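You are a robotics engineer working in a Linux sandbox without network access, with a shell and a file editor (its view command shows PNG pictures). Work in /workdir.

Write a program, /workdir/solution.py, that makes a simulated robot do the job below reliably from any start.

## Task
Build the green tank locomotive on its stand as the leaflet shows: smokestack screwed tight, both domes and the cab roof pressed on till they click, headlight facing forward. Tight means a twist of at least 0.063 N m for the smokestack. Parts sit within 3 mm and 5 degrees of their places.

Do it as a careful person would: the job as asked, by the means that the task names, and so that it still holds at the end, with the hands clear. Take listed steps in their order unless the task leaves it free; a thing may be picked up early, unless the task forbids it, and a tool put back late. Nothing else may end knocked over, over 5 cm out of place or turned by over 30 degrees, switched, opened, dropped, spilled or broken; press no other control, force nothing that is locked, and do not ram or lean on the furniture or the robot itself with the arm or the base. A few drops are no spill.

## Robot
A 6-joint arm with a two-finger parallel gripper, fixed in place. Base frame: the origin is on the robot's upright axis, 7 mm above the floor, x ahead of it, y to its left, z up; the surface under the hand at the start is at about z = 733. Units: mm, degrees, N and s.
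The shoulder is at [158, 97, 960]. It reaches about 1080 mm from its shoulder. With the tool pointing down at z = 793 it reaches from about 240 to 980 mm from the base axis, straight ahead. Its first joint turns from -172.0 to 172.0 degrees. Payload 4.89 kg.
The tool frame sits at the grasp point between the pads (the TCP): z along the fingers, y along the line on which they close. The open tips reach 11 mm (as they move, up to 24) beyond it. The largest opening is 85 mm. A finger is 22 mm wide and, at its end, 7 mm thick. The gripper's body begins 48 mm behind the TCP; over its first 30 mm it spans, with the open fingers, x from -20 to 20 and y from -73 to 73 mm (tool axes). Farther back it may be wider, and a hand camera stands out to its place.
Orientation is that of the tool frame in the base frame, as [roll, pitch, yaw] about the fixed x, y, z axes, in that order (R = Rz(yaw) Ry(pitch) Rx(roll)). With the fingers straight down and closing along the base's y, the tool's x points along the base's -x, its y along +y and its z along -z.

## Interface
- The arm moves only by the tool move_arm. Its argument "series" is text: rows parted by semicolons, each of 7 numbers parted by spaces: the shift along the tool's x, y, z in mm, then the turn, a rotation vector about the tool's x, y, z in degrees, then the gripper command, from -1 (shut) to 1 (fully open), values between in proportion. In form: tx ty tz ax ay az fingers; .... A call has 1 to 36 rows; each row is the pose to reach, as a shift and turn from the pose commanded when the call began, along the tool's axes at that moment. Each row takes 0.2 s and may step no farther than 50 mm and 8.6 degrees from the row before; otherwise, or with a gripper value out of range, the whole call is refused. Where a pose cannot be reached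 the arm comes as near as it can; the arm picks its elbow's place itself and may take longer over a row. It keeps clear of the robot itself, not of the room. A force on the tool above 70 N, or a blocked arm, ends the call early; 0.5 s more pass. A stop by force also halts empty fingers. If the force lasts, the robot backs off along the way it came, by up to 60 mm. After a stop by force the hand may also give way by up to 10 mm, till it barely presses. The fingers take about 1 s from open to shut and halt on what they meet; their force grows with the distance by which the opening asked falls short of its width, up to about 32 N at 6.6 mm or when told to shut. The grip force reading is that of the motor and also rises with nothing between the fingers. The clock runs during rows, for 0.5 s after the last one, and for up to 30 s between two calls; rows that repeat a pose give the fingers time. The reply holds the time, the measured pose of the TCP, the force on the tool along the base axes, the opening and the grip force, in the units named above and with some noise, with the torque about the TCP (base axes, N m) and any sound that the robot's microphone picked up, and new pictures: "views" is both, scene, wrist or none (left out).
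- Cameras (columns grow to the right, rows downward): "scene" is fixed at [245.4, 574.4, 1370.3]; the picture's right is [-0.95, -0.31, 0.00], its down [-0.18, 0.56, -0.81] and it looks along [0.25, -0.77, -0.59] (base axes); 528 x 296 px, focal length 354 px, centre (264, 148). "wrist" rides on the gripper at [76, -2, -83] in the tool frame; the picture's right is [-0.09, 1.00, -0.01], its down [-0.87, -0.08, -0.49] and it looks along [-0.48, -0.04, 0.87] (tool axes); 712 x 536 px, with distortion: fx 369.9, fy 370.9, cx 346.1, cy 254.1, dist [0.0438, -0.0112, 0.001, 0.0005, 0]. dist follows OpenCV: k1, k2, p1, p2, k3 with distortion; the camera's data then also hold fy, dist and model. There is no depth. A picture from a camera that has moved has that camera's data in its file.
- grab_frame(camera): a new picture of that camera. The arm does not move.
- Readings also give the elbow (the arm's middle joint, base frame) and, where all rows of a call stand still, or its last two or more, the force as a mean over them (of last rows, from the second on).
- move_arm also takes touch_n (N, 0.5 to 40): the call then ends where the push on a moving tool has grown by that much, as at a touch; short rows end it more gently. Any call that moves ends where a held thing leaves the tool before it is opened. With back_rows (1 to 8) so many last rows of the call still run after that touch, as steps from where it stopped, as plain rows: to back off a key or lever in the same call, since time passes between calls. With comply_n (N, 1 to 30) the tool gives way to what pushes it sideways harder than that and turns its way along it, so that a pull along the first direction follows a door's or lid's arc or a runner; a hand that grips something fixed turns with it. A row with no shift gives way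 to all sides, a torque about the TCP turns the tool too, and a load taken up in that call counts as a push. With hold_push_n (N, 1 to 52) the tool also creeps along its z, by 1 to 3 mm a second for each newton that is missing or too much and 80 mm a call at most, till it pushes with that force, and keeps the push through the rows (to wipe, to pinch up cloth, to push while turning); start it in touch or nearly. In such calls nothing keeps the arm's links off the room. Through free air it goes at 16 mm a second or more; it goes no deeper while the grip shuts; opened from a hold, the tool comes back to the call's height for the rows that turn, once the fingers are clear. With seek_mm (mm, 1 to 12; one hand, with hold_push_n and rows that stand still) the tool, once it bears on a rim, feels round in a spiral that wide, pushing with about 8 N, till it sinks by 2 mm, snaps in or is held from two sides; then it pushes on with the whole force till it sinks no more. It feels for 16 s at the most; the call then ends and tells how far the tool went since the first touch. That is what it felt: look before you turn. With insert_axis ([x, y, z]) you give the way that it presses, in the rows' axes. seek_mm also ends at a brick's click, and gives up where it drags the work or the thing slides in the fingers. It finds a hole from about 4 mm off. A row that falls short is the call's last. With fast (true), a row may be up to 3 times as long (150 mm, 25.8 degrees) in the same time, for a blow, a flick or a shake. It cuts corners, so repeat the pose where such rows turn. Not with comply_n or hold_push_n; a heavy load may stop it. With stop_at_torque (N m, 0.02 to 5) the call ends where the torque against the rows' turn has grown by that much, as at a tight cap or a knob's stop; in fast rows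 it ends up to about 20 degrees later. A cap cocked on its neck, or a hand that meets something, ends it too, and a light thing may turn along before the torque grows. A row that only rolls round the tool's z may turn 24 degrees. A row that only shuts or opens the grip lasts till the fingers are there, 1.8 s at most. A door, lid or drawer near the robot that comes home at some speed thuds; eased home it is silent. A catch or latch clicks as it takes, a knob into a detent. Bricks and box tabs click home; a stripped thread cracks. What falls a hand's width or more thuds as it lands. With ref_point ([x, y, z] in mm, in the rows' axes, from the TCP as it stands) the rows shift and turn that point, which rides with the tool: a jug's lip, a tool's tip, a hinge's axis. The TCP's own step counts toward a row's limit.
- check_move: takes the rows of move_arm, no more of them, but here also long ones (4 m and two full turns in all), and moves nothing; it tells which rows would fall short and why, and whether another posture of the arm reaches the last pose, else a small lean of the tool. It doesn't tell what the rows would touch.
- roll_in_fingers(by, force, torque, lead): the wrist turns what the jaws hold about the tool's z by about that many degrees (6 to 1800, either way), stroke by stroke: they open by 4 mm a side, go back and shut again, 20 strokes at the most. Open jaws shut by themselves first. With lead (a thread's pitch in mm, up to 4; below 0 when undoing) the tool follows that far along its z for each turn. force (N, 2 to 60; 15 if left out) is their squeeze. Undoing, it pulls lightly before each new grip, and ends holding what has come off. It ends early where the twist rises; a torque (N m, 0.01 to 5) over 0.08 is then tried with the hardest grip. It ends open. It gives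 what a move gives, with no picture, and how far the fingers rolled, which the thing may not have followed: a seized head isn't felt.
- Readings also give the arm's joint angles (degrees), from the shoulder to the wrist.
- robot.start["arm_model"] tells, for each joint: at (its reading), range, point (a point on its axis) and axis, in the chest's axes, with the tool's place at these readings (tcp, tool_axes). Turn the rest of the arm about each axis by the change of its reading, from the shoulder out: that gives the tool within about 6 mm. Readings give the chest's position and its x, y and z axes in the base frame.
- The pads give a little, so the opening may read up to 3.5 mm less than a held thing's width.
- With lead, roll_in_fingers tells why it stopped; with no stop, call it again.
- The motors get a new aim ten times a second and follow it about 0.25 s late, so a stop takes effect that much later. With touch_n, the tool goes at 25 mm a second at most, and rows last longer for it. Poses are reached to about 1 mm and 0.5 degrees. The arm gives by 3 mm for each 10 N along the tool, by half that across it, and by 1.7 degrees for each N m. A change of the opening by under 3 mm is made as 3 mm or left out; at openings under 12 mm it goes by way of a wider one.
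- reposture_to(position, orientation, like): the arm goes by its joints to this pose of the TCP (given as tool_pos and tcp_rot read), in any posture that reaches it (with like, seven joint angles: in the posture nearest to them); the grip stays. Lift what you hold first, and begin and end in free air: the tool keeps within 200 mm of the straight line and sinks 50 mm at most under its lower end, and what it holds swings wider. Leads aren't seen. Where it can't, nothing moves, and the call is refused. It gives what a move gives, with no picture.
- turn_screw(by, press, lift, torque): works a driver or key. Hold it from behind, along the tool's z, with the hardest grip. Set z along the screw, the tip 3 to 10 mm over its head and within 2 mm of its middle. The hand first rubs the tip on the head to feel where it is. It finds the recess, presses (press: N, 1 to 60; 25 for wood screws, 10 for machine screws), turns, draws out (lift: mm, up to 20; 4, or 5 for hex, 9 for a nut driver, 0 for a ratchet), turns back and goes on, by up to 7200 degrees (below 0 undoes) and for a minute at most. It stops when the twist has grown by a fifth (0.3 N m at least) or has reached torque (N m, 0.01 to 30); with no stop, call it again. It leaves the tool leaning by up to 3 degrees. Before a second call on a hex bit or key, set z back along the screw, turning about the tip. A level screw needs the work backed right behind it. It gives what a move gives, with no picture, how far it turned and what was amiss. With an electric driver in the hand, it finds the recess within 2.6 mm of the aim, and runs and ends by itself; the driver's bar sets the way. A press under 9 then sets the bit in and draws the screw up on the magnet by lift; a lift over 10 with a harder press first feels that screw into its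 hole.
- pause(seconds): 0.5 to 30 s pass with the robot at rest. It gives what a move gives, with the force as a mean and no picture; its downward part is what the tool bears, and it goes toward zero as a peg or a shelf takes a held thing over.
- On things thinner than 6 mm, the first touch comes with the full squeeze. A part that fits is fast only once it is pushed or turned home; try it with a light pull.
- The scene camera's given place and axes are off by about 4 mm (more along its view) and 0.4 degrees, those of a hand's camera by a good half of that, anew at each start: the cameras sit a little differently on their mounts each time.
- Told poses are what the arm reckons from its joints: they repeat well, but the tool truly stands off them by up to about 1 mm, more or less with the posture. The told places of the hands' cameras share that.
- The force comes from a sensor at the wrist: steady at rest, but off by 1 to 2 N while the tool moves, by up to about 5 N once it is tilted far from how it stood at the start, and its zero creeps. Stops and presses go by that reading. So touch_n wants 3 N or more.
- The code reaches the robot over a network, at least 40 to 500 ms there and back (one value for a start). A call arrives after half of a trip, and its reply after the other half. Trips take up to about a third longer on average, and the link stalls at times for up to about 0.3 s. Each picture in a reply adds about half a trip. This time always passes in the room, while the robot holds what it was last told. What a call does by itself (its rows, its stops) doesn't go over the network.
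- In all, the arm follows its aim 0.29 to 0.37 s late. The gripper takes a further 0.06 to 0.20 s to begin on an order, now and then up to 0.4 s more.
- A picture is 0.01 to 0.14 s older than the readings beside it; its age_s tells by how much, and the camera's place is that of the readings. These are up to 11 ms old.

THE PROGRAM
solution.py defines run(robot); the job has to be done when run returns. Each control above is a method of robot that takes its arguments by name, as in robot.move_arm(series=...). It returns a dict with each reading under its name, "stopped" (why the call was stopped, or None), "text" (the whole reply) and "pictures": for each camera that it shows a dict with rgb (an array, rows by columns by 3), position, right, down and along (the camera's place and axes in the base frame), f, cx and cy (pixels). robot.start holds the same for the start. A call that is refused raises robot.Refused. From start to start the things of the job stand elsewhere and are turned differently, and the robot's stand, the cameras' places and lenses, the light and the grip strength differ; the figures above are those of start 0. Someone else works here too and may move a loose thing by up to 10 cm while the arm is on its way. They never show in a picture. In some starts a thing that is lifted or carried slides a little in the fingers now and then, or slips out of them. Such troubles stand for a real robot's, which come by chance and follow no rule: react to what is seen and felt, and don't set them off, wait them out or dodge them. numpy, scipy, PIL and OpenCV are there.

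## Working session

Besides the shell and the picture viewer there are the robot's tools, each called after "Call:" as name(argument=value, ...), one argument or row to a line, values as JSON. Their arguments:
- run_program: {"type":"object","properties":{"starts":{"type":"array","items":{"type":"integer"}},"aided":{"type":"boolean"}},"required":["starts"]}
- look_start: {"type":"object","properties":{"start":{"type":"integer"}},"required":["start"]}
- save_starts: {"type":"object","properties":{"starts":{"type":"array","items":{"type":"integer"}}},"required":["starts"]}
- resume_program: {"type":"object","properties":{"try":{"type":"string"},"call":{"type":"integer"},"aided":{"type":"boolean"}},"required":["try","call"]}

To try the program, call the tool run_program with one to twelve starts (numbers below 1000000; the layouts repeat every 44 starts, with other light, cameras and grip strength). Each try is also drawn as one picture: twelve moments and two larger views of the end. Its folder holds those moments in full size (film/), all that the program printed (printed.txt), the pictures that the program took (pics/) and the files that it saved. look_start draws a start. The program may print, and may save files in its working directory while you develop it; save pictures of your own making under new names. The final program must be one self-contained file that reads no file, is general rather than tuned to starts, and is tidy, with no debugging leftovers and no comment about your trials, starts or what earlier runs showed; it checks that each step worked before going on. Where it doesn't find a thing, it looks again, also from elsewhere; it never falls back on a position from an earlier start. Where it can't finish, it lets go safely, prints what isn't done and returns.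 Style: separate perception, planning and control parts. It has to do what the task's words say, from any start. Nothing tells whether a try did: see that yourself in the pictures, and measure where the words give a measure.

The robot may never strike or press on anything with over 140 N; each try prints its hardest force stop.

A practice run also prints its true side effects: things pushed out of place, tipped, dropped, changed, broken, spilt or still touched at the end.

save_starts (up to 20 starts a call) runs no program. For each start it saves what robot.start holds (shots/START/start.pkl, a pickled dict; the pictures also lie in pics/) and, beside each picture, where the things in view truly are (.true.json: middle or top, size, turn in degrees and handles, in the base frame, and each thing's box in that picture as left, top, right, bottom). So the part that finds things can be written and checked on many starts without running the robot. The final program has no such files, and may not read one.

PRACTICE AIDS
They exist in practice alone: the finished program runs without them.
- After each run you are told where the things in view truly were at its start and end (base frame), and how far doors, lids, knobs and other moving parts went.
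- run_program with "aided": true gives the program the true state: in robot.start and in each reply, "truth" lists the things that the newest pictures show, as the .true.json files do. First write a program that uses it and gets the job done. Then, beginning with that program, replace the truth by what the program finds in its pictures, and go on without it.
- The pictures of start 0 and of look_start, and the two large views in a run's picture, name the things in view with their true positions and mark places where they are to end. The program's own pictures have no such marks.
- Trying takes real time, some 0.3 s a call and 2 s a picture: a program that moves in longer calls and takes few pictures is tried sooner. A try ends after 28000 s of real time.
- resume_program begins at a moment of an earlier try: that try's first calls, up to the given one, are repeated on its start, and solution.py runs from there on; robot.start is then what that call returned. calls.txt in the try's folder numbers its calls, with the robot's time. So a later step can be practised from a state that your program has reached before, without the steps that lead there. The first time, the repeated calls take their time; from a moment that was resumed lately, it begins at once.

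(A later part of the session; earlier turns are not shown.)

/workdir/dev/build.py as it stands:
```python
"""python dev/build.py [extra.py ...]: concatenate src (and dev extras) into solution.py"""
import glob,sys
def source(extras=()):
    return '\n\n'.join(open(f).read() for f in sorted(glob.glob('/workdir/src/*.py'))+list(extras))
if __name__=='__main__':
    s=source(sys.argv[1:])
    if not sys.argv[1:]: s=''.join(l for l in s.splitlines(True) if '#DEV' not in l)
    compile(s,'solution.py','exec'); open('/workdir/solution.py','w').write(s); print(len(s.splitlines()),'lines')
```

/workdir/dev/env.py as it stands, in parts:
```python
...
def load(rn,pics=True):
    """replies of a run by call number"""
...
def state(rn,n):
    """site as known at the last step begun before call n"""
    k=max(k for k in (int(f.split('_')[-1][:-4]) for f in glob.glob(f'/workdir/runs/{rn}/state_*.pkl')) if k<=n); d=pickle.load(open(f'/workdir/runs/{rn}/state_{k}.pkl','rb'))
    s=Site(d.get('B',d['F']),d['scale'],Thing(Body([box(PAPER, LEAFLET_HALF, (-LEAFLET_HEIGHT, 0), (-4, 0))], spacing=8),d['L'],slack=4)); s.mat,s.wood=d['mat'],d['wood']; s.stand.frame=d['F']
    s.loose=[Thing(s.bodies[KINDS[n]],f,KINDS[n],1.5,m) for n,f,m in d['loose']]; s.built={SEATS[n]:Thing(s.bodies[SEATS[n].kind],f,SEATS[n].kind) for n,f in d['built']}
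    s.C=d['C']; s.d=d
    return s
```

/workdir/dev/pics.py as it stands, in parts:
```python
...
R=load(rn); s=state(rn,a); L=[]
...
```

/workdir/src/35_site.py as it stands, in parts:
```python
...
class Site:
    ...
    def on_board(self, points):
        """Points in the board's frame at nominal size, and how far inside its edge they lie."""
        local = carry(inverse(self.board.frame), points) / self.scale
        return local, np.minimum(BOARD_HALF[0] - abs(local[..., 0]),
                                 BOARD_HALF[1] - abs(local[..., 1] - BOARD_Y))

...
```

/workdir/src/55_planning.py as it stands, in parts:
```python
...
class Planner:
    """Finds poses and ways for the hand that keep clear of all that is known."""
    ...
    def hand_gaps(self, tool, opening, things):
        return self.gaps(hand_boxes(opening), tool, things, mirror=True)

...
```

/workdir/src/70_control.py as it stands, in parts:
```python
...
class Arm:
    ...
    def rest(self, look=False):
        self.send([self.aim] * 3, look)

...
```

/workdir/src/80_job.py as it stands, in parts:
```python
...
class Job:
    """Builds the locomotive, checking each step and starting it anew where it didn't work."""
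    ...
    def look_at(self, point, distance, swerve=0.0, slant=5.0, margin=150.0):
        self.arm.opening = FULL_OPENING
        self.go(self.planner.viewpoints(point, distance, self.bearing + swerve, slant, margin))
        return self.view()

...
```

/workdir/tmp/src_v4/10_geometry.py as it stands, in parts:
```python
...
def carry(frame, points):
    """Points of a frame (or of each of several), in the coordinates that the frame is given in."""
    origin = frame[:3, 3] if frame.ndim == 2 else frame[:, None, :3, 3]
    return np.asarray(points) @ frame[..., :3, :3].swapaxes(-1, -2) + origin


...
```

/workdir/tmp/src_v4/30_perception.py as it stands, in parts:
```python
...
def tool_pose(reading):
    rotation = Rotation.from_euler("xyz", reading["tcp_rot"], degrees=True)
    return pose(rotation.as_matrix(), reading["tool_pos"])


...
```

```bash
cd /workdir; cat src/40_parts.py
```

```text
# ======================================================================================
# Perception: finding loose parts by their colours and edges
# ======================================================================================

# Colours are logarithms of ratios to the mat's: lightness and its spread, tint (red over
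# green, green over blue), and the tint's spread along and across its hue.
COLOURS = {
    GREEN: (-0.96, 0.35, (-0.34, 0.30), 0.18, 0.09), BLACK: (-1.20, 0.33, (0.025, 0.02), 0.05, 0.03),
    BRASS: (-0.70, 0.45, (0.20, 0.82), 0.30, 0.07), RED: (-1.05, 0.35, (0.60, 0.08), 0.22, 0.16),
    STEEL: (-0.42, 0.28, (0.025, 0.04), 0.06, 0.02), GREY: (-0.38, 0.22, (0.022, 0.06), 0.02, 0.01),
    COPPER: (-0.85, 0.40, (0.38, 0.34), 0.20, 0.07), SPOKES: (-1.25, 0.35, (0.55, 0.07), 0.25, 0.16),
    COAL: (-1.15, 0.30, (-0.23, 0.22), 0.20, 0.05), BROWN: (-1.10, 0.35, (0.36, 0.30), 0.14, 0.08),
    MAT: (-0.08, 0.20, (0.001, 0.004), 0.014, 0.008), PLY: (-0.25, 0.28, (0.14, 0.28), 0.15, 0.025)}
PART_MATERIALS = range(BROWN)
STRAY_COLOUR = -4.5
SURE = 1000             # evidence is kept in whole numbers from -SURE to SURE, to spare memory


def likelihood(colours, lightness, spread, tint, along, across):
    """The log density of each pixel's colour for a material."""
    hue = unit(tint)
    axes = np.array([(1 / spread, 0, 0), (0, *hue / along), (0, *hue[::-1] * (1, -1) / across)])
    scaled = cv2.transform(colours, np.column_stack([axes, -axes @ (lightness, *tint)]))
    squares = cv2.transform(scaled * scaled, np.ones((1, 3)))
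    return np.maximum(-0.5 * squares - math.log(15.75 * spread * along * across), STRAY_COLOUR)


def board_inset(view, site):
    """For each pixel, how far inside the board's edge its ray meets the board's plane."""
    pixels = grid(*map(np.arange, view.size), 1).astype(np.float32)
    rays, eye = cv2.transform(pixels, view.camera[:3, :3] @ np.linalg.inv(view.lens)), view.camera[:3, 3]
    rays *= (site.board.frame[2, 3] - eye[2]) / np.minimum(rays[..., 2:], -0.01)
    return site.on_board(eye + rays)[1].astype(np.float32)


def colour_evidence(view, site):
    """For each pixel and material, how surely it shows that rather than the empty workplace."""
    inside = board_inset(view, site)
    leaflet, model = view.cover(placed([site.leaflet]), 2), view.cover(placed(site.model), 2)
    bare = view.free & ~leaflet & ~model & ~view.cover(placed(site.loose), 2)
    logs = np.log(view.smooth + 10)

    def typical(region, otherwise):
        if region.sum() < 4000:
            return otherwise
        values = logs[region][::7]
        return np.median(values[values.sum(axis=1) >= np.percentile(values.sum(axis=1), 35)], axis=0)

    site.mat = typical(bare & (inside > BOARD_RIM + 3), site.mat)
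    site.wood = typical(bare & (inside < -8) & (inside > -45), site.mat + site.wood) - site.mat
    mixing = np.array([(1 / 3, 1 / 3, 1 / 3), (1, -1, 0), (0, 1, -1)])
    colours = cv2.transform(logs, np.column_stack([mixing, -mixing @ site.mat]))
    density = {material: likelihood(colours, *colour) for material, colour in COLOURS.items()}
    lightness, *tint = mixing @ site.wood
    wood = likelihood(colours, lightness - 0.1, 0.22, tint, 0.05, 0.02)

    ply = view.cover(placed([site.chocks]), 2) | (abs(inside + 2) < BOARD_RIM + 5)
    regions = {material: view.cover(placed(site.model), 2, material) for material in density}
    backdrop = np.where(inside < 3, wood, STRAY_COLOUR)
    for material, region in (regions | {MAT: inside > 1, PLY: ply}).items():
        backdrop = np.where(region, np.maximum(backdrop, density[material]), backdrop)
    table = cv2.erode((view.free & ((wood > 0) | (inside > 0))).astype(np.uint8), np.ones((5, 5)))
    if table.any():
        cv2.fillConvexPoly(table, cv2.convexHull(cv2.findNonZero(table)), 1)
    weight = np.float32(SURE) * (view.free & ~leaflet & ((table > 0) | (inside > -30)))
    shine = glint(colours, np.array(tint), view.focal / (view.camera[2, 3] - site.board.frame[2, 3]))
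    least = {STEEL: np.maximum(np.where(model, -1, shine), np.where(inside < 15, 0, -1))}
    return np.dstack([(weight * np.clip((density[material] - backdrop) / 4, least.get(material, -1), 1)).astype(np.int16)
                      for material in PART_MATERIALS])


def glint(colours, wood, pixels_per_mm):
    """From -1 to 1, whether each pixel lies among the pale streaks that polished steel shows."""
    size = 2 * round(1.6 * pixels_per_mm) + 1
    disc = cv2.getStructuringElement(cv2.MORPH_ELLIPSE, (size, size))
    streaks = cv2.morphologyEx(colours[..., 0], cv2.MORPH_TOPHAT, disc)
    mirrored_wood = np.clip(colours[..., 1:] @ wood / (wood @ wood), 0, 0.5)[..., None] * wood
    pale = ramp(np.linalg.norm(colours[..., 1:] - mirrored_wood, axis=2), 0.2, 0.1)
    return 2 * pale * ramp(cv2.dilate(streaks * pale, disc), 0.03, 0.12) - 1


def surface(body, eye, count):
    """About count points that a body shows to an eye in its frame, their materials, and the area seen."""
    across = swing(Z, body.centre - eye)
    flat = (body.corners - body.centre) @ across
    low, size = flat.min(axis=0)[:2] * 1.1, np.ptp(flat, axis=0)[:2] * 1.1
    spots = low + size * (np.outer(np.arange(2 * count), (0.7548776662, 0.5698402910)) % 1)
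    rays = unit(body.centre + spots @ across[:, :2].T - eye)
    depth, material, _ = body.cast(eye, rays)
    hit = material >= 0
    return eye + rays[hit] * depth[hit, None], material[hit], size.prod() * hit.mean()


def resting(body, up):
    """The pose of a body that lies on z = 0 with its middle over the origin."""
    frame = pose(swing(up, Z)) @ shift(*-body.centre)
    return shift(z=-body.lowest(frame)) @ frame


def twins(kind, body, frame):
    """A pose, and those quarter turns of it on the ground that could be mistaken for it."""
    axis = int(abs(frame[2, :3]).argmax())
    period = 90 if axis == kind.spin else max(90, 360 // kind.turns) if axis == 2 else 360
    return [frame, *(frame @ shift(*body.centre) @ turned(AXES[axis], angle) @ shift(*-body.centre)
                     for angle in range(90, period, 90))]


def standing(site, thing):
    """Ranks rival fits: by merit, by the area they explain, and by whether the part lies as is to be expected."""
    area = surface(thing.body, carry(inverse(thing.frame), thing.centre + 300 * Z), 100)[2]
    usual = abs(angle_between(thing.frame[:3, 2], Z) - angle_between(thing.kind.rests[0], Z)) < 35
    return thing.merit * area ** 0.25 * (1.15 if usual else 1.2 if thing.kind in site.misfits else 1)


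@cache
def templates(body, kind):
    """For each way a part may rest: its poses at all headings, their points, the materials and the area."""
    result = []
    for up in kind.rests:
        rest = resting(body, up)
        eyes = carry(inverse(rest), [turn(Z, a) @ (200, 0, 400) for a in range(0, 360, 60)])
        points, materials, areas = zip(*(surface(body, eye, 16) for eye in eyes))
        period = 15 if kind.spin is not None and abs(up[kind.spin]) == 1 else 360 / kind.turns if abs(up[2]) == 1 else 360
        headings = np.linspace(0, period, math.ceil(period / min(15, 450 / body.radius)), endpoint=False)
        frames = np.array([turned(Z, a) @ rest for a in headings])
        result.append((frames, carry(frames, np.vstack(points)), np.concatenate(materials), np.mean(areas)))
    return result


class Search:
    """Explains what stands out from the empty workplace in some views as parts of the kit."""

    CELL, LAYERS, BORDER = 3.0, 19, 38

    def __init__(self, site, views):
        self.site, self.views = site, views
        self.evidence = [colour_evidence(view, site) for view in views]
        self.found = []

    def colour_score(self, body, frame, count=90):
        """A function that tells, for poses near a frame, how well a body's colours match (-1 to 1)."""
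        samples = []
        for view, evidence in zip(self.views, self.evidence):
            if view.read(view.free, carry(frame, body.corners)[None]).mean() > 0.3:
                points, materials, _ = surface(body, carry(inverse(frame), view.camera[:3, 3]), count)
                clear = in_sight(view.camera[:3, 3], carry(frame, points), self.hiders(body, frame), body.radius / 4)
                if clear.mean() > 0.25:
                    samples.append((view, evidence, points[clear], materials[clear]))
        seen = sum(view.read(view.free, carry(frame, points)[None]).mean() for view, _, points, _ in samples)

        def score(frames):
            total = np.zeros(len(frames))
            for view, evidence, points, materials in samples:
                rarity = np.bincount(materials)[materials] ** -0.5
                values = view.read(evidence, carry(frames, points))[:, np.arange(len(points)), materials]
                total += values @ rarity / rarity.sum() / SURE
            return total / max(seen, 0.8)

        return score

    def rate(self, kind, frame):
        """The part at this pose, with its merit: by its colours, its edges and its touch with the ground."""
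        body = self.site.bodies[kind]
        colour = self.colour_score(body, frame, 300)(frame[None])[0]
        edges = edge_support(body, frame, self.views, self.hiders(body, frame))[0]
        points = carry(frame, body.wire)
        lowest = [(points[:, 2] - self.site.support(points + aside)).min() for aside in 2 * np.array([X, -X, Y, -Y])]
        grounded = 0.4 + 0.6 * ramp(max(min(lowest), -max(lowest)), 6, 1)
        return Thing(body, frame, kind, slack=1.5, merit=max(colour, 0) ** 0.5 * edges * grounded)

    def explained(self, thing):
        """How large an area in the views has the colours that a thing would show."""
        total = 0.0
        for view, evidence in zip(self.views, self.evidence):
            if view.shows(thing.centre):
                points, materials, area = surface(thing.body, carry(inverse(thing.frame), view.camera[:3, 3]), 600)
                values = view.read(evidence, carry(thing.frame, points)[None])[0]
                total += area * values[np.arange(len(points)), materials].mean() / SURE
        return max(total, 1.0)

    def hiders(self, body, frame):
        centre = carry(frame, body.centre)
        return placed(thing for thing in self.site.model + self.found
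                      if thing.body.distance(carry(inverse(thing.frame), centre[None]))[0] < body.radius + 50)

    def refine(self, kind, beliefs):
        """The part that fits best near any of some rough poses."""
        body = self.site.bodies[kind]
        matches = [best_pose(body, belief, self.colour_score(body, belief.frame), 7, 60) for belief in beliefs]
        fits = [Thing(body, matches[0][0], kind)]
        for belief, (frame, score) in zip(beliefs, matches):
            if score < max(0.2, *(other - 0.12 for _, other in matches)):
                continue
            rivals = [self.rate(kind, fit_edges(body, Belief(twin, belief.spread), self.views, (3, 2, 1.2),
                                                self.hiders(body, twin)))
                      for twin in twins(kind, body, frame)
                      if twin is frame or self.colour_score(body, twin)(twin[None])[0] > 0.5 * score]
            fits.append(max(rivals, key=lambda thing: thing.merit * self.explained(thing) ** 3))
        return max(fits, key=lambda thing: thing.merit)

    def refine_freely(self, thing):
        """The part that fits best near a thing, if it may be propped up or cocked in any way."""
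        body, frame = thing.body, thing.frame
        spread = (3, 3, 3, *[min(12, 250 / body.radius)] * 3)
        for _ in range(2):
            hiders, colours = self.hiders(body, frame), self.colour_score(body, frame)
            edges = edge_score(body, frame, self.views, 9, hiders)
            frame = best_pose(body, Belief(frame, spread), lambda frames: colours(frames) + 3 * edges(frames), 14, 300)[0]
        return self.rate(thing.kind, fit_edges(body, Belief(frame, spread), self.views, (2, 1.2, 0.8), hiders))

    def accept(self, thing):
        self.found.append(thing)
        for view, evidence in zip(self.views, self.evidence):
            evidence[view.cover(placed([thing]), 1)] = 0

    def volume(self, floor):
        """The views' mean evidence in layers of cells above a floor, with an empty border round it."""
        size, inner = np.array(floor.shape[:2]), slice(self.BORDER, -self.BORDER)
        layers = np.zeros((self.LAYERS, *size + 2 * self.BORDER, len(PART_MATERIALS)), np.int16)
        for k, layer in enumerate(layers):
            points, total, seen = floor + Z * (k * self.CELL), 0, 0
            for view, evidence in zip(self.views, self.evidence):
                values = view.read(evidence, points)
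                total, seen = total + values, seen + values.any(axis=2)
            layer[inner, inner] = total / np.maximum(seen, 1.3)[..., None]
        return layers

    def chart(self, centre, half):
        """Points on the ground round a centre, the evidence above them, and how much stands out near each."""
        frame = pose(self.site.board.frame[:3, :3], centre)
        floor = carry(frame, grid(*(np.arange(-h, h + 1, self.CELL) for h in half), 0))
        floor[..., 2] = self.site.support(floor)
        volume = self.volume(floor)
        filled = volume[1:13, self.BORDER:-self.BORDER, self.BORDER:-self.BORDER].max(axis=(0, 3)) > SURE / 2
        return floor, volume, cv2.blur(filled.astype(np.float32), (7, 7))

    def guesses(self, kinds, centre, half):
        """Parts at rough poses round a centre, those that would explain the most first."""
        site, (floor, volume, share) = self.site, self.chart(centre, half)
        rows, columns = np.nonzero(share > 0.15)
        strides = np.array(volume.strides) // volume.itemsize
        cells = (rows + self.BORDER) * strides[1] + (columns + self.BORDER) * strides[2]
        guesses = []
        for kind in kinds if len(cells) else ():
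            for frames, points, materials, area in templates(site.bodies[kind], kind):
                steps = np.minimum(np.round(points[..., ::-1] / self.CELL).astype(int), (self.LAYERS - 1, 99, 99))
                scores = np.array([volume.take(offsets[:, None] + cells).mean(axis=0) / SURE
                                   for offsets in steps @ strides[:3] + materials])
                best = np.zeros(floor.shape[:2], np.float32)
                best[rows, columns] = scores.max(axis=0)
                peaks = (best > 0.25 * site.least_merit) & (best == cv2.dilate(best, np.ones((9, 9))))
                for k in np.flatnonzero(peaks[rows, columns]):
                    place = pose(site.board.frame[:3, :3], floor[rows[k], columns[k]]) @ frames[scores[:, k].argmax()]
                    guesses.append(Thing(site.bodies[kind], place, kind, merit=scores[:, k].max() * area))
        return sorted(guesses, key=lambda guess: -guess.merit)

    def run(self, kinds, centre, half):
        """Find parts of these kinds; at each spot the likeliest guesses compete."""
        guesses = self.guesses(kinds, centre, half)
        while guesses:
            lead = guesses[0]
            rivals = [guess for guess in guesses if guess.merit > 0.55 * lead.merit
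                      and np.linalg.norm((guess.centre - lead.centre)[:2]) < max(14, 0.7 * lead.body.radius)][:8]
            guesses = [guess for guess in guesses if guess not in rivals]
            fits = [self.refine(guess.kind, self.site.rests(guess.body, guess.frame, 5)) for guess in rivals]
            for fit in sorted(fits, key=lambda fit: -standing(self.site, fit)):
                if fit.merit > self.site.least_merit and not any(fit.overlaps(thing) for thing in self.found):
                    self.accept(fit)
                    guesses = [guess for guess in guesses if not fit.holds(guess.centre, 5)]
        return self.found
```

```bash
cd /workdir; sed -n '/left side tank 0 call/,/smokestack 0 call/p' runs/043_start36/log.txt | cut -c1-200; echo; grep -n 'seated right side\|call\|rolled\|REASS' runs/042_start36/log.txt | sed -n '7,40p' | cut -c1-150
```

```text
left side tank 0 call 175 511.7
  former 0.73 0.73 [0.12 0.45]
 located 0.73 [356.88 117.99  14.62] [ 0. -0.  1.]
 plan 52.75 0.62 0.06 68.75 68.75 [ 0.    0.   -1.   -0.    0.   27.52]
  grip 52.75 52.8 24.4 [ 0.2 -0.4  1.2] [0.18 0.33 0.52]
  hand [-0.32  0.05  0.04  0.11  1.17 -0.09] [-0.36  0.05  0.1   0.12  1.25 -0.08] [0.75 0.75 0.75] 
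  hand [-0.34 -0.02 -0.26  0.04  0.19  0.13] [-0.39 -0.02 -0.23  0.17  0.23  0.23] [0.68 0.68 0.68] 
  host [ 0.24 -0.45  0.14  0.11  0.05 -0.17] [   0.79 2126.18]
  lowered [-0.05  0.28 -0.53] [0.4 0.2 2.2] 
  model [ 0.04  0.06 -0.  ] 0.69 6402.3
  seated left side tank 0.68 1.22 0.72 994.96
right side tank 0 call 195 567.9
  former 0.7 0.71 [0.09 0.07]
 located 0.71 [ 24.71 189.55  13.84] [-0.    0.02  1.  ]
 plan 52.75 0.14 0.4 68.75 68.75 [ 0.    0.   -1.    0.    0.   27.52]
  grip 52.75 52.8 25.0 [ 0.7 -0.4  1.4] [-0.02  0.24 -0.38]
  hand [-0.25 -0.13 -0.16  0.12  0.92  0.19] [-0.24 -0.13 -0.18  0.16  0.94  0.22] [0.82 0.82 0.82] 
  hand [ 0.06  0.08  0.17  0.07 -0.04  0.06] [-0.05  0.1   0.31  0.18  0.03  0.15] [0.77 0.77 0.77] 
  host [ 0.02 -0.02  0.09  0.14  0.06  0.07] [   0.77 2569.05]
  lowered [ 0.18 -0.57 -0.26] [0.  0.  2.6] 
  model [-0.19 -0.01 -0.01] 0.68 7325.48
  seated left side tank 0.76 1.34 0.72 995.13
  seated right side tank 0.84 1.52 0.71 1230.25
boiler 0 call 215 622.5
  former 0.68 0.68 [0.03 0.07]
 located 0.68 [-249.47  -43.     22.5 ] [0. 0. 1.]
 plan 31.65 0.24 0.45 47.65 47.65 [ 0.   -0.   -1.   15.07  0.   38.94]
  grip 31.65 30.7 25.4 [0.7 0.9 1.8] [-0.09  0.06 -0.14]
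  hand [ 0.49 -0.18 -0.4   0.18 -0.12  0.15] [ 0.56 -0.2  -0.48  0.21 -0.09  0.16] [0.67 0.67 0.67] 
  hand [-0.28  0.05 -0.24  0.04  0.15  0.08] [-0.32  0.06 -0.27  0.05  0.07  0.07] [0.67 0.67 0.67] 
  hand [ 0.1  -0.14 -0.04 -0.02 -0.2  -0.07] [ 0.22 -0.21 -0.16  0.06 -0.15 -0.03] [0.61 0.61 0.61] 
  hand [-0.08  0.02 -0.12  0.05  0.21  0.06] [-0.    0.01 -0.19  0.09  0.26  0.05] [0.56 0.56 0.56] 
  host [ 0.7   0.28  0.01  0.02 -0.02  0.06] [  0.93 531.34]
  lowered [-0.21 -0.45  0.96] [0.8 0.7 1.4] 
  model [ 0.11 -0.02 -0.06] 0.66 8516.12
  seated left side tank 0.73 1.21 0.73 997.05
  seated right side tank 0.53 1.3 0.73 869.76
  seated boiler 0.27 0.44 0.69 2743.3
cab 0 call 237 684.9
  former 0.36 0.36 [0.09 0.11]
 located 0.36 [-338.    217.12   20.05] [-0.15 -0.18  0.97]
 regrasp 35.79 1.42 1.2 51.79 51.79 [ 0.    0.26 -0.97  0.   -2.9  44.25]
  grip 35.79 35.7 25.0 [-0.2  1.   1.2] [-0.08 -0.2   0.49]
  hand [ 0.26  0.1   0.04  0.12 -0.13  0.01] [ 0.26  0.1   0.04  0.13 -0.13  0.01] [0.46 0.46 0.46] 
  hand [ 0.03  0.07 -0.02 -0.05 -0.31  0.04] [ 0.06  0.06 -0.12 -0.08 -0.42  0.04] [0.59 0.59 0.59] 
  set down 0.12
  former 0.53 0.53 [0.22 0.4 ]
 located 0.53 [-60.   120.42  22.44] [ 0.   -0.01  1.  ]
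 plan 52.75 0.4 0.5 68.75 68.75 [-0.    0.   -1.   -0.   -0.   42.59]
  grip 52.75 52.8 24.8 [ 0.8 -0.4  0.6] [ 0.11 -0.44  0.13]
  hand [ 0.04  0.   -0.08 -0.04  0.36 -0.05] [ 0.04  0.   -0.08 -0.04  0.36 -0.05] [0.61 0.61 0.61] 
  hand [-0.33  0.03 -0.04  0.06 -0.01  0.08] [-0.41  0.02  0.05  0.08 -0.01  0.09] [0.64 0.64 0.65] 
  host [ 0.24 -0.26 -0.04 -0.02 -0.01  0.1 ] [  0.9  341.84]
  lowered [-0.07 -0.13  0.09] [ 0.7 -0.2  1.3] 
  model [-0.11 -0.23 -0.02] 0.62 11103.67
  seated left side tank 0.71 1.27 0.75 945.8
  seated right side tank 0.74 1.47 0.73 791.46
  seated cab 0.46 0.22 0.59 3353.9
coal bunker 0 call 273 795.9
  former 0.8 0.8 [0.04 0.15]
 located 0.8 [-262.74  147.09   11.7 ] [0.   0.01 1.  ]
 plan 48.98 0.85 0.57 64.98 64.98 [-0.    0.   -1.   -4.    0.   29.15]
  grip 48.98 48.7 25.3 [ 0.7 -0.6  1.1] [0.55 0.51 0.01]
  hand [-0.11 -0.    0.23 -0.25 -1.    0.23] [-0.2  -0.    0.33 -0.3  -1.12  0.18] [0.67 0.67 0.67] 
  hand [-0.02  0.03  0.01 -0.04 -0.03  0.  ] [ 0.68  0.03 -2.07  0.06 10.34 -0.02] [0.5  0.5  0.56] 
  host [ 0.21 -0.04  0.07  0.06 -0.04  0.1 ] [  0.64 713.35]
  lowered [-0.43 -0.04 -0.63] [ 0.6 -0.3  1. ] 
  model [-0.09  0.06  0.11] 0.64 10917.55
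  seated left side tank 0.67 1.22 0.75 941.21
  seated right side tank 0.72 1.39 0.71 792.16
  seated coal bunker 0.64 2.05 0.8 345.9
smokestack 0 call 293 857.5

71:left side tank 0 call 151 445.1
82:right side tank 0 call 171 501.8
93:  seated right side tank 1.08 1.4 0.7 1214.34
94:boiler 0 call 191 556.7
107:  seated right side tank 0.32 1.06 0.68 881.25
109:cab 0 call 213 619.5
127:  seated right side tank 0.63 1.74 0.69 808.18
129:coal bunker 0 call 249 731.2
136:coal bunker 1 call 261 764.7
139:  seated right side tank 0.36 1.14 0.66 815.35
151:  seated right side tank 0.77 1.99 0.67 811.17
153:smokestack 0 call 290 843.0
178:  seated right side tank 0.78 1.62 0.73 804.49
181:  rolled None 480.0 [ 0.42 -0.16 -0.46] 
183:  rolled None 480.0 [ 1.12 -1.16  0.54] 
185:  rolled the twist at the wrist rose to the torque asked for 63.0 [ 1.32 -2.56  1.24] 
187:  rolled the twist at the wrist rose to the torque asked for 1.0 [ 1.12 -2.46 -0.16] 
191:  seated right side tank 0.79 2.48 0.34 718.06
192:  seated right side tank 0.32 2.55 0.45 1329.22
193:  REASSESS 0.45 0.36 [(0.73, array([4.2, 8.4])), (0.57, array([4.2, 8.4]))]
196:right side tank 0 call 385 1201.7
215:right side tank 1 call 421 1307.5
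226:right side tank 2 call 445 1374.6
238:right side tank 3 call 466 1428.1
```

```bash
cd /workdir; cat src/45_tracking.py; cat dev/pics.py
```

```text
# ======================================================================================
# Perception: keeping track of the parts on the table, in the hand and on the model
# ======================================================================================

SEATED = 0.48           # the share of its edges that a part in its place shows at least
HELD = 0.35             # the same for a part in the fingers, which hide and shade it
LONG_PART = 50.0        # mm from the middle to the end of a part that may swing down in the fingers


def look_over(site, views, centre, half, doubted=None):
    """Bring the list of loose parts up to date round a centre; a doubted one is also sought anew."""
    search = Search(site, views)

    def updated(thing):
        return search.refine(thing.kind, [Belief(thing.frame, (1.5, 1.5, 0.4, 0.7, 0.7, 3))])

    for thing in (thing for thing in site.loose if thing is not doubted):
        if (np.linalg.norm(thing.centre - centre) < max(half) + thing.body.radius
                and any(view.shows(thing.centre) for view in views)):
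            thing = updated(thing)
        if thing.merit > 0.7 * site.least_merit:
            search.accept(thing)
    if doubted is None:
        site.loose = search.run(site.wanted, centre, half)
        return
    level, propped = updated(doubted), search.refine_freely(doubted)
    log('  former', level.merit, propped.merit, gap(level.frame, propped.frame))  #DEV
    former = propped if propped.merit > level.merit + 0.08 else level
    site.loose = search.run(site.wanted, centre, half)
    rivals = [thing for thing in site.loose if thing.overlaps(former)]
    outlined = edge_support(former.body, former.frame, views, placed(site.model))[0] > SEATED
    if (former.merit > (0.3 if outlined else 0.85) * site.least_merit
            and all(standing(site, former) > 1.1 * standing(site, rival) for rival in rivals)):
        site.loose = [thing for thing in site.loose if thing not in rivals] + [former]


def find_again(site, part, view):
    """A loose part's exact pose from a close view; None if it no longer lies there."""
    others = placed(thing for thing in site.model + site.loose if thing is not part)
    frame = fit_edges(part.body, Belief(part.frame, (1.5, 1.5, 0.3, 0.7, 0.7, 2)), [view], (2, 1.2, 0.8), others)
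    return frame if edge_support(part.body, frame, [view], others)[0] > 0.42 else None


def find_in_hand(load, view, spread):
    """A held part's pose in the tool's frame, allowing that it has sunk, slid or swung, and its edges' support."""
    body, axes = load.body, view.tool[:3, :3]
    pads = view.tool @ shift(z=tip_reach(view.opening) - 8)
    most = np.array([4, 8, min(20, 500 / body.radius)])

    def fit(frame, spread, reaches, doubt):
        frame = fit_edges(body, Belief(frame, spread, axes), [view], reaches)
        return frame, edge_support(body, frame, [view])[0], doubt

    def best_of(slides):
        rivals = pads @ poses(slides[:, :2] @ (X, Z), slides[:, 2:] * Y) @ inverse(pads) @ still
        return rivals[(score(rivals) - 0.06 * np.linalg.norm(slides / most, axis=1)).argmax()]

    fits = [fit(view.tool @ load.frame, spread, (1.2, 0.8, 0.6), 0)]
    still = fits[0][0]
    score = edge_score(body, still, [view], 7)
    sunk = best_of(np.outer(np.linspace(0, 8, 33), (-axes[2, 0], -axes[2, 2], 0)))
    slid = best_of(most * list(itertools.product(*(np.linspace(-1, 1, n) for n in (9, 29, 21)))))
    fits += [fit(sunk, (0.2, 0.2, 0.4, 0.4, 0.5, 0.4), (1, 0.6), 0.08),
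             fit(slid, (0.4, 0.2, 0.4, 0.5, 1, 0.5), (1, 0.6), 0.22)]
    if body.radius > LONG_PART and fits[0][1] < SEATED:
        for pivot, angle in itertools.product((pads @ shift(x) for x in (-PAD_HALF, 0, PAD_HALF)), range(-40, 41, 4)):
            swung = pivot @ turned(Y, angle) @ inverse(pivot) @ still
            fits.append(fit(swung, (1.5, 0.3, 1.5, 0.7, 3, 0.5), (2, 1.2, 0.8), 0.12))
    frame, support, _ = max(fits, key=lambda fit: fit[1] - fit[2])
    log('  hand', *[step_between(load.frame, inverse(view.tool) @ f, body.centre) * (1, 1, 1, 57, 57, 57) for f in (still, frame if _ else fits[2][0])], (fits[0][1], fits[1][1], max(f[1] for f in fits[2:])), {0: '', 0.08: 'SUNK'}.get(_, 'SLID'))  #DEV
    shot(view, body, frame, 'hand' + {0: '', 0.08: ' SUNK'}.get(_, ' SLID'))  #DEV
    return inverse(view.tool) @ frame, support


def find_model(site, views):
    """The model's pose. It is loose on the board, so its dark shape is also sought farther round."""
    former = site.stand.frame
    body = Body([replace(solid, corners=carry(inverse(former) @ thing.frame, solid.corners))
                 for thing in site.model for solid in thing.body.solids], spacing=4)
    shades = [(2 * ramp(view.brightness / np.exp(site.mat.mean()), 0.7, 0.45) - 1) * view.free for view in views]

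    def darkness(frames):
        return sum(view.read(shade, carry(frames, body.wire[::7])).mean(axis=1) for view, shade in zip(views, shades))

    def search(frame, score, reach):
        best = climb(lambda trials: score(level_poses(frame, trials)), (reach, reach, 0.001, 0.4 * reach), 10, 150)[0]
        return level_poses(frame, best[None])[0]

    def fit(frame):
        frame = fit_edges(body, Belief(frame, (1, 1, 0.003, 0.001, 0.001, 1)), views, (2, 1.2, 0.8))
        log('  model', (step_between(former, frame) * (1, 1, 1, 57, 57, 57))[[0, 1, 5]], *edge_support(body, frame, views))  #DEV
        return Thing(body, frame, merit=edge_support(body, frame, views)[0])

    fits = [fit(former)]
    if fits[0].merit < SEATED or max(gap(fits[0].frame, former)) > 0.8:
        pushed = search(former, darkness, 25)
        for frame in (former, *(pushed @ shift(x) for x in range(-36, 37, 12))):
            fits.append(fit(search(frame, edge_score(body, frame, views, 12), 6)))
    return max(fits, key=lambda thing: thing.merit).frame


def find_host(site, seat, load, view):
    """The pose of what a seat is on, as seen from the hand that hovers over it."""
    host = site.host(seat)
    others = [*placed(thing for thing in site.model if thing is not host), (load.body, view.tool @ load.frame)]
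    spread = (0.4, 0.4, 0.15, 0.1, 0.1, 0.2) if host is site.stand else (0.5, 0.6, 0.15, 0.2, 0.15, 0.8)
    frame = fit_edges(host.body, Belief(host.frame, spread, host.frame[:3, :3]), [view], (2, 1.3, 0.8), others)
    log('  host', step_between(host.frame, frame) * (1, 1, 1, 57, 57, 57), edge_support(host.body, frame, [view], others))  #DEV
    return frame


def lies_as(part, frame):
    """Whether a pose is as good as a part's own."""
    kind, body = part.kind, part.body
    if kind.spin is None:
        angle = min(gap(frame, twin)[1] for twin in part.frame @ alike(kind))
    else:
        angle = min(angle_between(frame[:3, kind.spin], twin[:3, kind.spin]) for twin in part.frame @ alike(kind))
    return np.linalg.norm(carry(frame, body.centre) - part.centre) < 2.8 and angle < max(4.5, 140 / body.radius)


def fit_built(site, part, views):
    """A built part's exact pose, the share of its edges that the views bear out, and their length."""
    others = placed(thing for thing in site.model if thing is not part)
    frame = fit_edges(part.body, Belief(part.frame, (0.7, 0.7, 0.7, 1.5, 1.5, 1.5)), views, (2, 1.2, 0.8), others)
    shot(views[-1], part.body, frame, 'seated', others)  #DEV
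    return frame, *edge_support(part.body, frame, views, others)


def seat_support(site, seat, views):
    """How well some views bear out that a built part is in its place."""
    frame, support, length = fit_built(site, site.built[seat], views)
    log('  seated', seat.name, *gap(site.built[seat].frame, frame), support, length)  #DEV
    return support if length > 40 and lies_as(site.built[seat], frame) else 0.0


def check_heading(site, seat, views):
    """Strike a part off the model if its colours show it to sit a quarter or half turn round on its square peg."""
    part = site.built.pop(seat)
    search, frame = Search(site, views), fit_built(site, part, views)[0]
    rivals = [search.rate(seat.kind, frame @ turned(Z, angle)) for angle in (0, 90, 180, 270)]
    best = max(rivals, key=search.explained)
    log('  heading', [(round(float(t.merit), 2), round(search.explained(t))) for t in rivals])  #DEV
    if best.merit > rivals[0].merit and search.explained(best) > 1.15 * search.explained(rivals[0]):
        site.loose.append(best)
    else:
        site.built[seat] = part


def reassess(site, seat, views, felt=True):
    """Strike a part off the model if it is seen to lie otherwise or to be gone. Tells whether it was seen at all.

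    One that was not felt to go home also has to show its edges in the right place.
    """
    support, part = seat_support(site, seat, views), site.built.pop(seat)
    search = Search(site, views)
    colour = search.colour_score(part.body, part.frame, 300)(part.frame[None])[0]
    asides = [0 * X] if support > 0.33 else [0 * X, X, -X, Y, -Y]
    cocked = [search.refine_freely(replace(part, frame=part.frame @ shift(*aside * min(16, part.body.radius / 2))))
              for aside in asides]
    for thing in cocked:
        thing.merit = edge_support(part.body, thing.frame, views, placed(site.model))[0]
    for thing in site.loose:
        search.accept(thing)
    rivals = [*cocked, *search.run([seat.kind], part.centre, (60, 60))[len(site.loose):]]
    best = max(rivals, key=lambda thing: thing.merit)
    log('  REASSESS', support, colour, [(round(float(t.merit), 2), np.round(gap(t.frame, part.frame), 1)) for t in rivals]); shot(views[0], part.body, best.frame, 'rival', placed(site.model))  #DEV
    if best.merit > max(SEATED, support + 0.12) and not lies_as(part, best.frame):
        site.loose.append(best)
        return True
    if colour > -0.2 and (felt or support > SEATED):
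        site.built[seat] = part
    return seat in site.built
"""python pics.py run first last [x y z half] : crops round a point of the stand frame"""
from env import *
rn,a,b=sys.argv[1],int(sys.argv[2]),int(sys.argv[3]); P=list(map(float,sys.argv[4:])) or [0,0,60,110]
R=load(rn); s=state(rn,a); L=[]
for n in range(a,b+1):
    if n in R and R[n].get('pictures'):
        v=View(full(R[n]),correction=s.C); p=carry(s.stand.frame,np.array(P[:3])*s.scale); c=v.pixels(p)
        if not v.inside(c): continue
        N=260; z=N/2/(P[3]*v.focal/np.linalg.norm(p-v.camera[:3,3])); im=(255*(v.rgb[:,:,::-1]/255)**0.7).astype(np.uint8)
        im=cv2.warpAffine(im,np.array([[z,0,N/2-c[0]*z],[0,z,N/2-c[1]*z]]),(N,N),flags=cv2.INTER_CUBIC); cv2.putText(im,str(n),(2,14),0,0.5,(255,0,255),1); L.append(im)
sheet(L[:24],6); print(len(L))
```

```bash
cd /workdir/dev; python pics.py 043_start36 285 360 0 -10 60 70; python - <<'E'
from env import *
rn='043_start36'; R=load(rn); s=state(rn,293); p=Planner(s.d['start']); p.site=s; p.floor=s.table
names=['floor']+[t.kind.name if t.kind else '?' for t in s.model]
for n in range(290,352):
    r=R[n]
    if 'tool_pos' not in r or r['call']=='check_move': continue
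    t=tool_pose(r); g=p.hand_gaps(t,r['width'],s.model)[1:]
    print(n,r['call'],r['time_s'],s.on_board(t[:3,3])[0].round(),r['width'],r['ft_force'],names[1+g.argmin()],g.min().round(1),r.get('heard',''),(r['stopped'] or '')[:40],'PIC' if r.get('pictures') else '')
E
```

```text
13
291 move_arm 852.1 [ -0. -13. 180.] 85.3 [1.3, -1.0, -0.4] cab 62.8   PIC
293 move_arm 857.5 [-12.   5. 180.] 85.3 [0.7, -0.5, -0.7] cab 62.8   PIC
295 move_arm 863.8 [  82. -149.  103.] 85.3 [0.9, -0.8, -0.4] cab 20.8   PIC
297 move_arm 869.7 [  48. -144.   98.] 85.3 [0.7, -0.6, 0.5] ? 23.2   PIC
299 move_arm 876.5 [  81. -137.   65.] 31.3 [0.6, -0.5, 1.3] side tank 26.1   PIC
300 move_arm 878.2 [  81. -137.   65.] 31.3 [0.5, -0.3, 1.3] side tank 26.7   
301 move_arm 882.8 [  81. -138.   20.] 31.3 [0.5, -0.6, 1.2] running board 23.4   
302 move_arm 884.8 [  81. -138.   20.] 14.8 [0.5, -0.9, 1.4] running board 23.5   PIC
303 move_arm 888.8 [  81. -139.   73.] 14.8 [0.2, -0.1, 0.0] side tank 27.3   
305 move_arm 894.5 [240. 119.  84.] 14.8 [0.8, -0.4, 1.3] ? 25.7   PIC
306 move_arm 896.2 [240. 119.  84.] 14.8 [0.8, -0.3, 1.4] ? 25.7   
307 move_arm 901.6 [240. 119.  30.] 14.8 [-0.2, -0.6, 2.0] ? 24.5  stopped in row 23: the force on the tool 
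308 move_arm 903.6 [240. 119.  30.] 30.7 [-0.3, -0.5, 1.5] ? 24.5   
309 move_arm 906.8 [239. 118.  75.] 30.7 [1.1, 0.1, 0.3] ? 24.3   
311 move_arm 911.0 [265.  98. 108.] 84.7 [0.8, -0.4, 0.3] ? 32.3   PIC
313 move_arm 916.7 [206. 115. 108.] 84.7 [0.6, -0.5, 0.2] ? 51.5   PIC
315 move_arm 924.2 [227.  65.  50.] 31.3 [1.9, -0.5, 2.6] running board 26.9   PIC
316 move_arm 925.9 [228.  66.  50.] 31.3 [1.6, -0.2, 2.9] running board 27.7   
317 move_arm 930.5 [236. 102.  26.] 31.3 [2.2, -0.9, 2.7] running board 27.4   
318 move_arm 932.5 [236. 102.  26.] 14.8 [2.2, -0.7, 2.5] running board 27.4   PIC
319 move_arm 936.5 [236. 102.  80.] 14.8 [2.2, -0.4, 1.3] running board 27.0   
321 move_arm 944.7 [124. 137.  86.] 14.8 [0.9, -0.7, -1.0] boiler 38.4   PIC
322 move_arm 946.4 [124. 137.  86.] 14.8 [0.1, -0.7, -0.6] boiler 38.4   
323 move_arm 951.8 [124. 137.  33.] 14.8 [0.9, -0.6, -1.0] boiler 47.9  stopped in row 22: the force on the tool 
324 move_arm 953.8 [124. 137.  33.] 30.7 [1.6, -1.0, -1.0] boiler 47.9   
325 move_arm 957.1 [129. 159.  72.] 30.7 [-0.1, -1.3, -1.4] running board 20.1   
327 move_arm 961.4 [145.  98. 111.] 85.3 [1.8, -0.3, 0.6] boiler 33.2   PIC
329 move_arm 967.1 [ 87. 115. 111.] 85.3 [0.3, 0.1, 1.0] boiler 31.1   PIC
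331 move_arm 970.5 [120. 121.  78.] 30.7 [1.0, -0.2, 1.3] boiler 21.1   PIC
332 move_arm 972.1 [120. 120.  78.] 30.7 [0.9, -0.2, 0.9] boiler 21.3   
333 move_arm 976.7 [120. 120.  33.] 30.7 [0.7, -0.9, 1.2] ? 27.7   
334 move_arm 978.8 [120. 120.  33.] 14.8 [0.1, -0.7, 1.5] running board 32.7   PIC
335 move_arm 982.6 [120. 120.  87.] 14.8 [0.6, -0.4, 0.5] boiler 22.9   
337 move_arm 987.4 [ 63.   0. 141.] 14.8 [1.2, -0.8, 0.7] boiler 16.6   PIC
338 move_arm 989.1 [ 63.  -0. 140.] 14.8 [0.7, -0.6, 1.2] boiler 15.6   
339 move_arm 992.9 [ 63.  -0. 125.] 14.8 [1.1, -0.2, 1.1] boiler 5.2  stopped in row 15: the force on the tool 
340 move_arm 994.9 [ 63.  -0. 125.] 31.6 [1.1, -0.3, 1.5] boiler 9.9   
341 move_arm 998.2 [ 63.   0. 171.] 31.6 [0.5, -0.2, 0.5] boiler 44.4   
343 move_arm 1004.2 [ -0. -13. 180.] 85.3 [1.3, -0.9, 0.3] cab 62.5   PIC
345 move_arm 1009.7 [-12.   6. 181.] 85.3 [0.4, -0.9, -0.1] cab 63.5   PIC
347 move_arm 1013.7 [-27. -10. 166.] 85.3 [0.3, 0.2, 1.2] cab 49.2   PIC
349 move_arm 1018.8 [-11. -50. 165.] 85.3 [0.1, -1.2, -0.4] cab 48.9   PIC
351 move_arm 1023.9 [ 26. -27. 166.] 85.3 [1.5, -0.7, 1.6] cab 49.2   PIC
```

View /workdir/tmp/a.jpg

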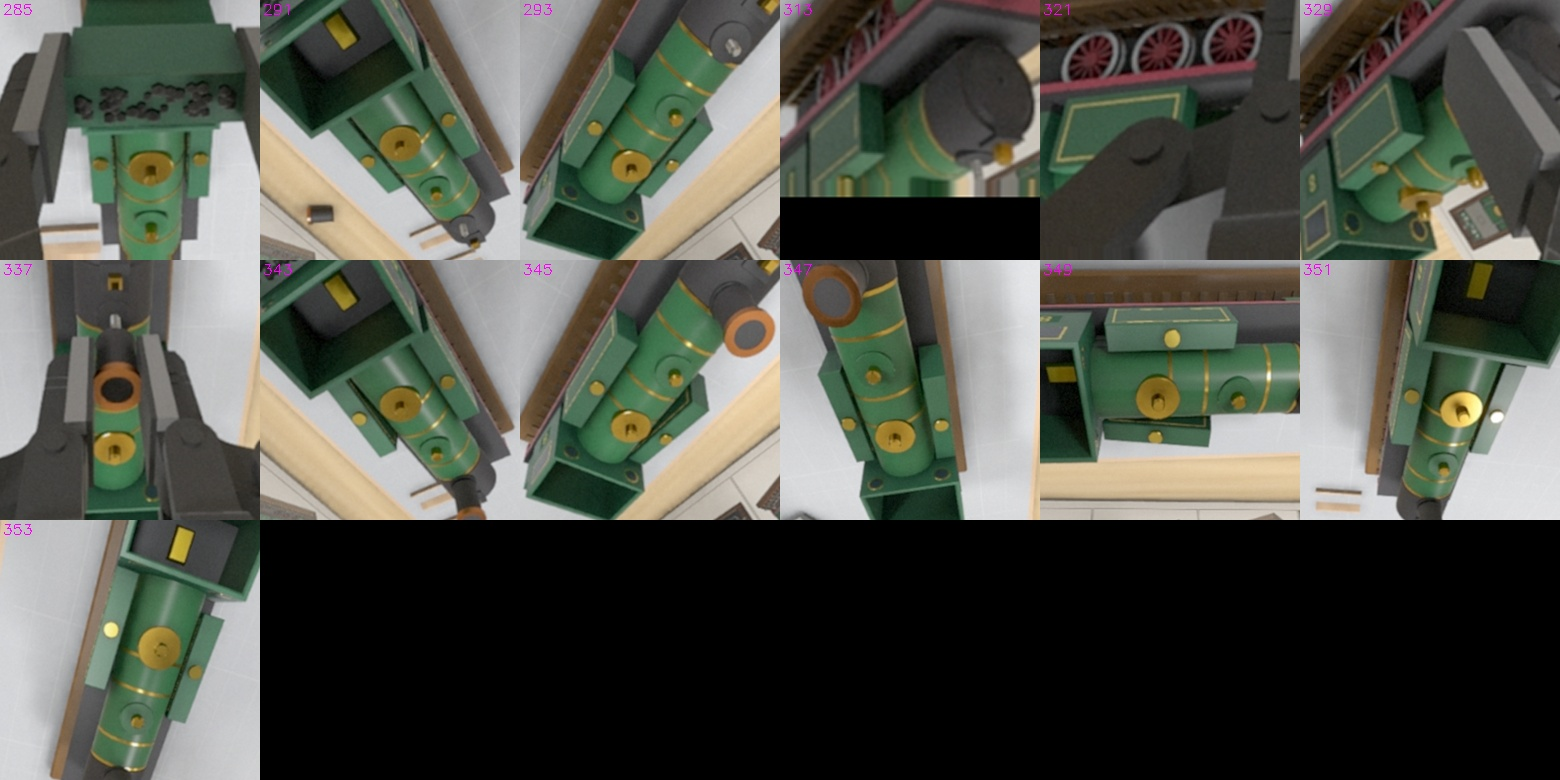

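```bash
cd /workdir; cat > dev/exp_creep.py <<'E'
def _tanks(job,tag):
    r=job.arm.reading
    print(tag,r['time_s'],[(o['centre'],o.get('turn',o.get('turned',o.get('yaw'))),o['size']) for o in r.get('truth',[]) if 'tank' ==o['name'][-4:]])
def _asm(self):
    site=self.site
    def peek(tag):
        self.look_at(carry(site.stand.frame, 55 * Z), 190, -58, 33); _tanks(self,tag)
    peek('begin'); print([o for o in self.arm.reading['truth'] if o['name']=='side tank'][:1])
    for k in range(5):
        self.robot.pause(seconds=30); self.robot.pause(seconds=30); self.arm.rest(look=True); _tanks(self,k)
Job.assemble=_asm
E
python dev/build.py dev/record.py dev/exp_creep.py; grep -h 'seated.*side tank' runs/04[0-3]*/log.txt | awk '{print $(NF-2)}' | sort -n | awk '{a[NR]=$1} END{print NR,a[int(NR*.1)],a[int(NR/2)],a[int(NR*.9)],a[NR]}'; grep -c REASSESS runs/0[2-4]*/log.txt | grep -v ':0'
```

```text
2620 lines
230 0.42 1.32 2.31 2.74
runs/025_start10/log.txt:1
runs/025_start12/log.txt:1
runs/025_start2/log.txt:1
runs/028_start17/log.txt:2
runs/028_start21/log.txt:3
runs/028_start23/log.txt:3
runs/028_start7/log.txt:1
runs/032_start1/log.txt:1
runs/032_start14/log.txt:3
runs/032_start17/log.txt:1
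runs/032_start25/log.txt:1
runs/032_start26/log.txt:2
runs/032_start27/log.txt:3
runs/032_start29/log.txt:2
runs/034_start0/log.txt:3
runs/034_start13/log.txt:1
runs/034_start3/log.txt:5
runs/034_start9/log.txt:1
runs/035_start13/log.txt:1
runs/036_start13/log.txt:1
runs/042_start36/log.txt:1
runs/043_start36/log.txt:1
```

Call:
resume_program(
  try="043_start36",
  call=293,
  aided=true,
)

```text
start 36: the program ran to its end; ended at 1184 s after 20 calls; force stops 0; side effects: none; picture: runs/044_start36/film.png
truly, at the start (base frame, mm): red driving wheelset middle [340.0, -431.0, 755.0], turned -13.0 degrees; red driving wheelset middle [555.0, -488.0, 755.0], turned -4.0 degrees; red driving wheelset middle [743.0, -342.0, 751.0], turned -130.0 degrees; can motor middle [722.0, -208.0, 758.0], turned -173.0 degrees; cylinder block middle [607.0, -253.0, 751.0], turned 33.0 degrees; running board middle [486.0, -227.0, 752.0], turned 39.0 degrees; side tank middle [635.0, -139.0, 754.0], turned -109.0 degrees; side tank middle [362.0, -306.0, 754.0], turned 158.0 degrees; green boiler middle [326.0, -642.0, 763.0], turned -107.0 degrees; green cab middle [96.0, -522.0, 761.0], turned 83.0 degrees; coal bunker middle [193.0, -521.0, 754.0], turned -15.0 degrees; red headlight middle [177.0, -679.0, 748.0], turned 17.0 degrees; cab roof middle [254.0, -471.0, 749.0], turned 157.0 degrees; smokestack middle [613.0, -493.0, 740.0], turned -158.0 degrees; green sand dome middle [273.0, -626.0, 749.0], turned -156.0 degrees; brass steam dome middle [134.0, -582.0, 751.0], turned 91.0 degrees
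truly, at the end (base frame, mm): red driving wheelset middle [446.0, -472.0, 771.0], turned 43.0 degrees; red driving wheelset middle [471.0, -449.0, 771.0], turned 44.0 degrees; red driving wheelset middle [495.0, -425.0, 771.0], turned -136.0 degrees; cylinder block middle [517.0, -405.0, 776.0], turned 43.0 degrees; running board middle [468.0, -451.0, 786.0], turned -136.0 degrees; side tank middle [451.0, -436.0, 803.0], turned -136.0 degrees; side tank middle [481.0, -469.0, 803.0], turned -137.0 degrees; green boiler middle [485.0, -435.0, 812.0], turned -137.0 degrees; green cab middle [429.0, -488.0, 812.0], turned 43.0 degrees; coal bunker middle [408.0, -508.0, 803.0], turned 44.0 degrees; cab roof middle [254.0, -471.0, 749.0], turned 157.0 degrees; smokestack middle [613.0, -493.0, 740.0], turned -158.0 degrees; green sand dome middle [273.0, -626.0, 749.0], turned -156.0 degrees; brass steam dome middle [134.0, -582.0, 751.0], turned 91.0 degrees; locomotive frame stand middle [468.0, -451.0, 769.0], turned -136.0 degrees; tank locomotive kit board middle [436.0, -417.0, 740.0], turned -136.0 degrees
begin 859.6 [([451.0, -436.0, 803.0], -136.0, [53.0, 10.0, 25.0]), ([481.0, -469.0, 803.0], -137.0, [53.0, 10.0, 25.0])]
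[{'name': 'side tank', 'centre': [451.0, -436.0, 803.0], 'size': [53.0, 10.0, 25.0], 'yaw': -136.0, 'tilt': 0, 'foot_top_z': [791.0, 816.0]}]
0 923.3 [([451.0, -436.0, 803.0], -136.0, [53.0, 10.0, 25.0]), ([481.0, -469.0, 803.0], -137.0, [53.0, 10.0, 25.0])]
1 987.0 [([451.0, -436.0, 803.0], -136.0, [53.0, 10.0, 25.0]), ([481.0, -469.0, 803.0], -137.0, [53.0, 10.0, 25.0])]
2 1050.6 [([451.0, -436.0, 803.0], -136.0, [53.0, 10.0, 25.0]), ([481.0, -469.0, 803.0], -137.0, [53.0, 10.0, 25.0])]
3 1114.2 [([451.0, -436.0, 803.0], -136.0, [53.0, 10.0, 25.0]), ([481.0, -469.0, 803.0], -137.0, [53.0, 10.0, 25.0])]
4 1177.9 [([451.0, -436.0, 803.0], -136.0, [53.0, 10.0, 25.0]), ([481.0, -469.0, 803.0], -137.0, [53.0, 10.0, 25.0])]
Not done: still to be put on: smokestack, sand dome, steam dome, cab roof, headlight.
```

```bash
cd /workdir; cat > solution.py <<'E'
import pickle
def run(robot):
    f=open('/workdir/runs/043_start36/rec.pkl','rb'); R={}
    while True:
        try: n,name,kw,r=pickle.load(f)
        except Exception: break
        R[n]=(name,kw)
    def show(n):
        for cam in ('scene','wrist'):
            r=robot.grab_frame(camera=cam)
            print(n,cam,[(o['name'][-6:],o['centre'],o['yaw'],o['tilt']) for o in r['truth'] if o['name'] in ('side tank','green boiler')])
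    show(335)
    for n in range(337,344):
        name,kw=R[n]
        if name!='move_arm': continue
        r=robot.move_arm(**dict(kw,views='none')); print(r['ft_force'],r['stopped']); show(n)
E
```

```text
(no output)
```

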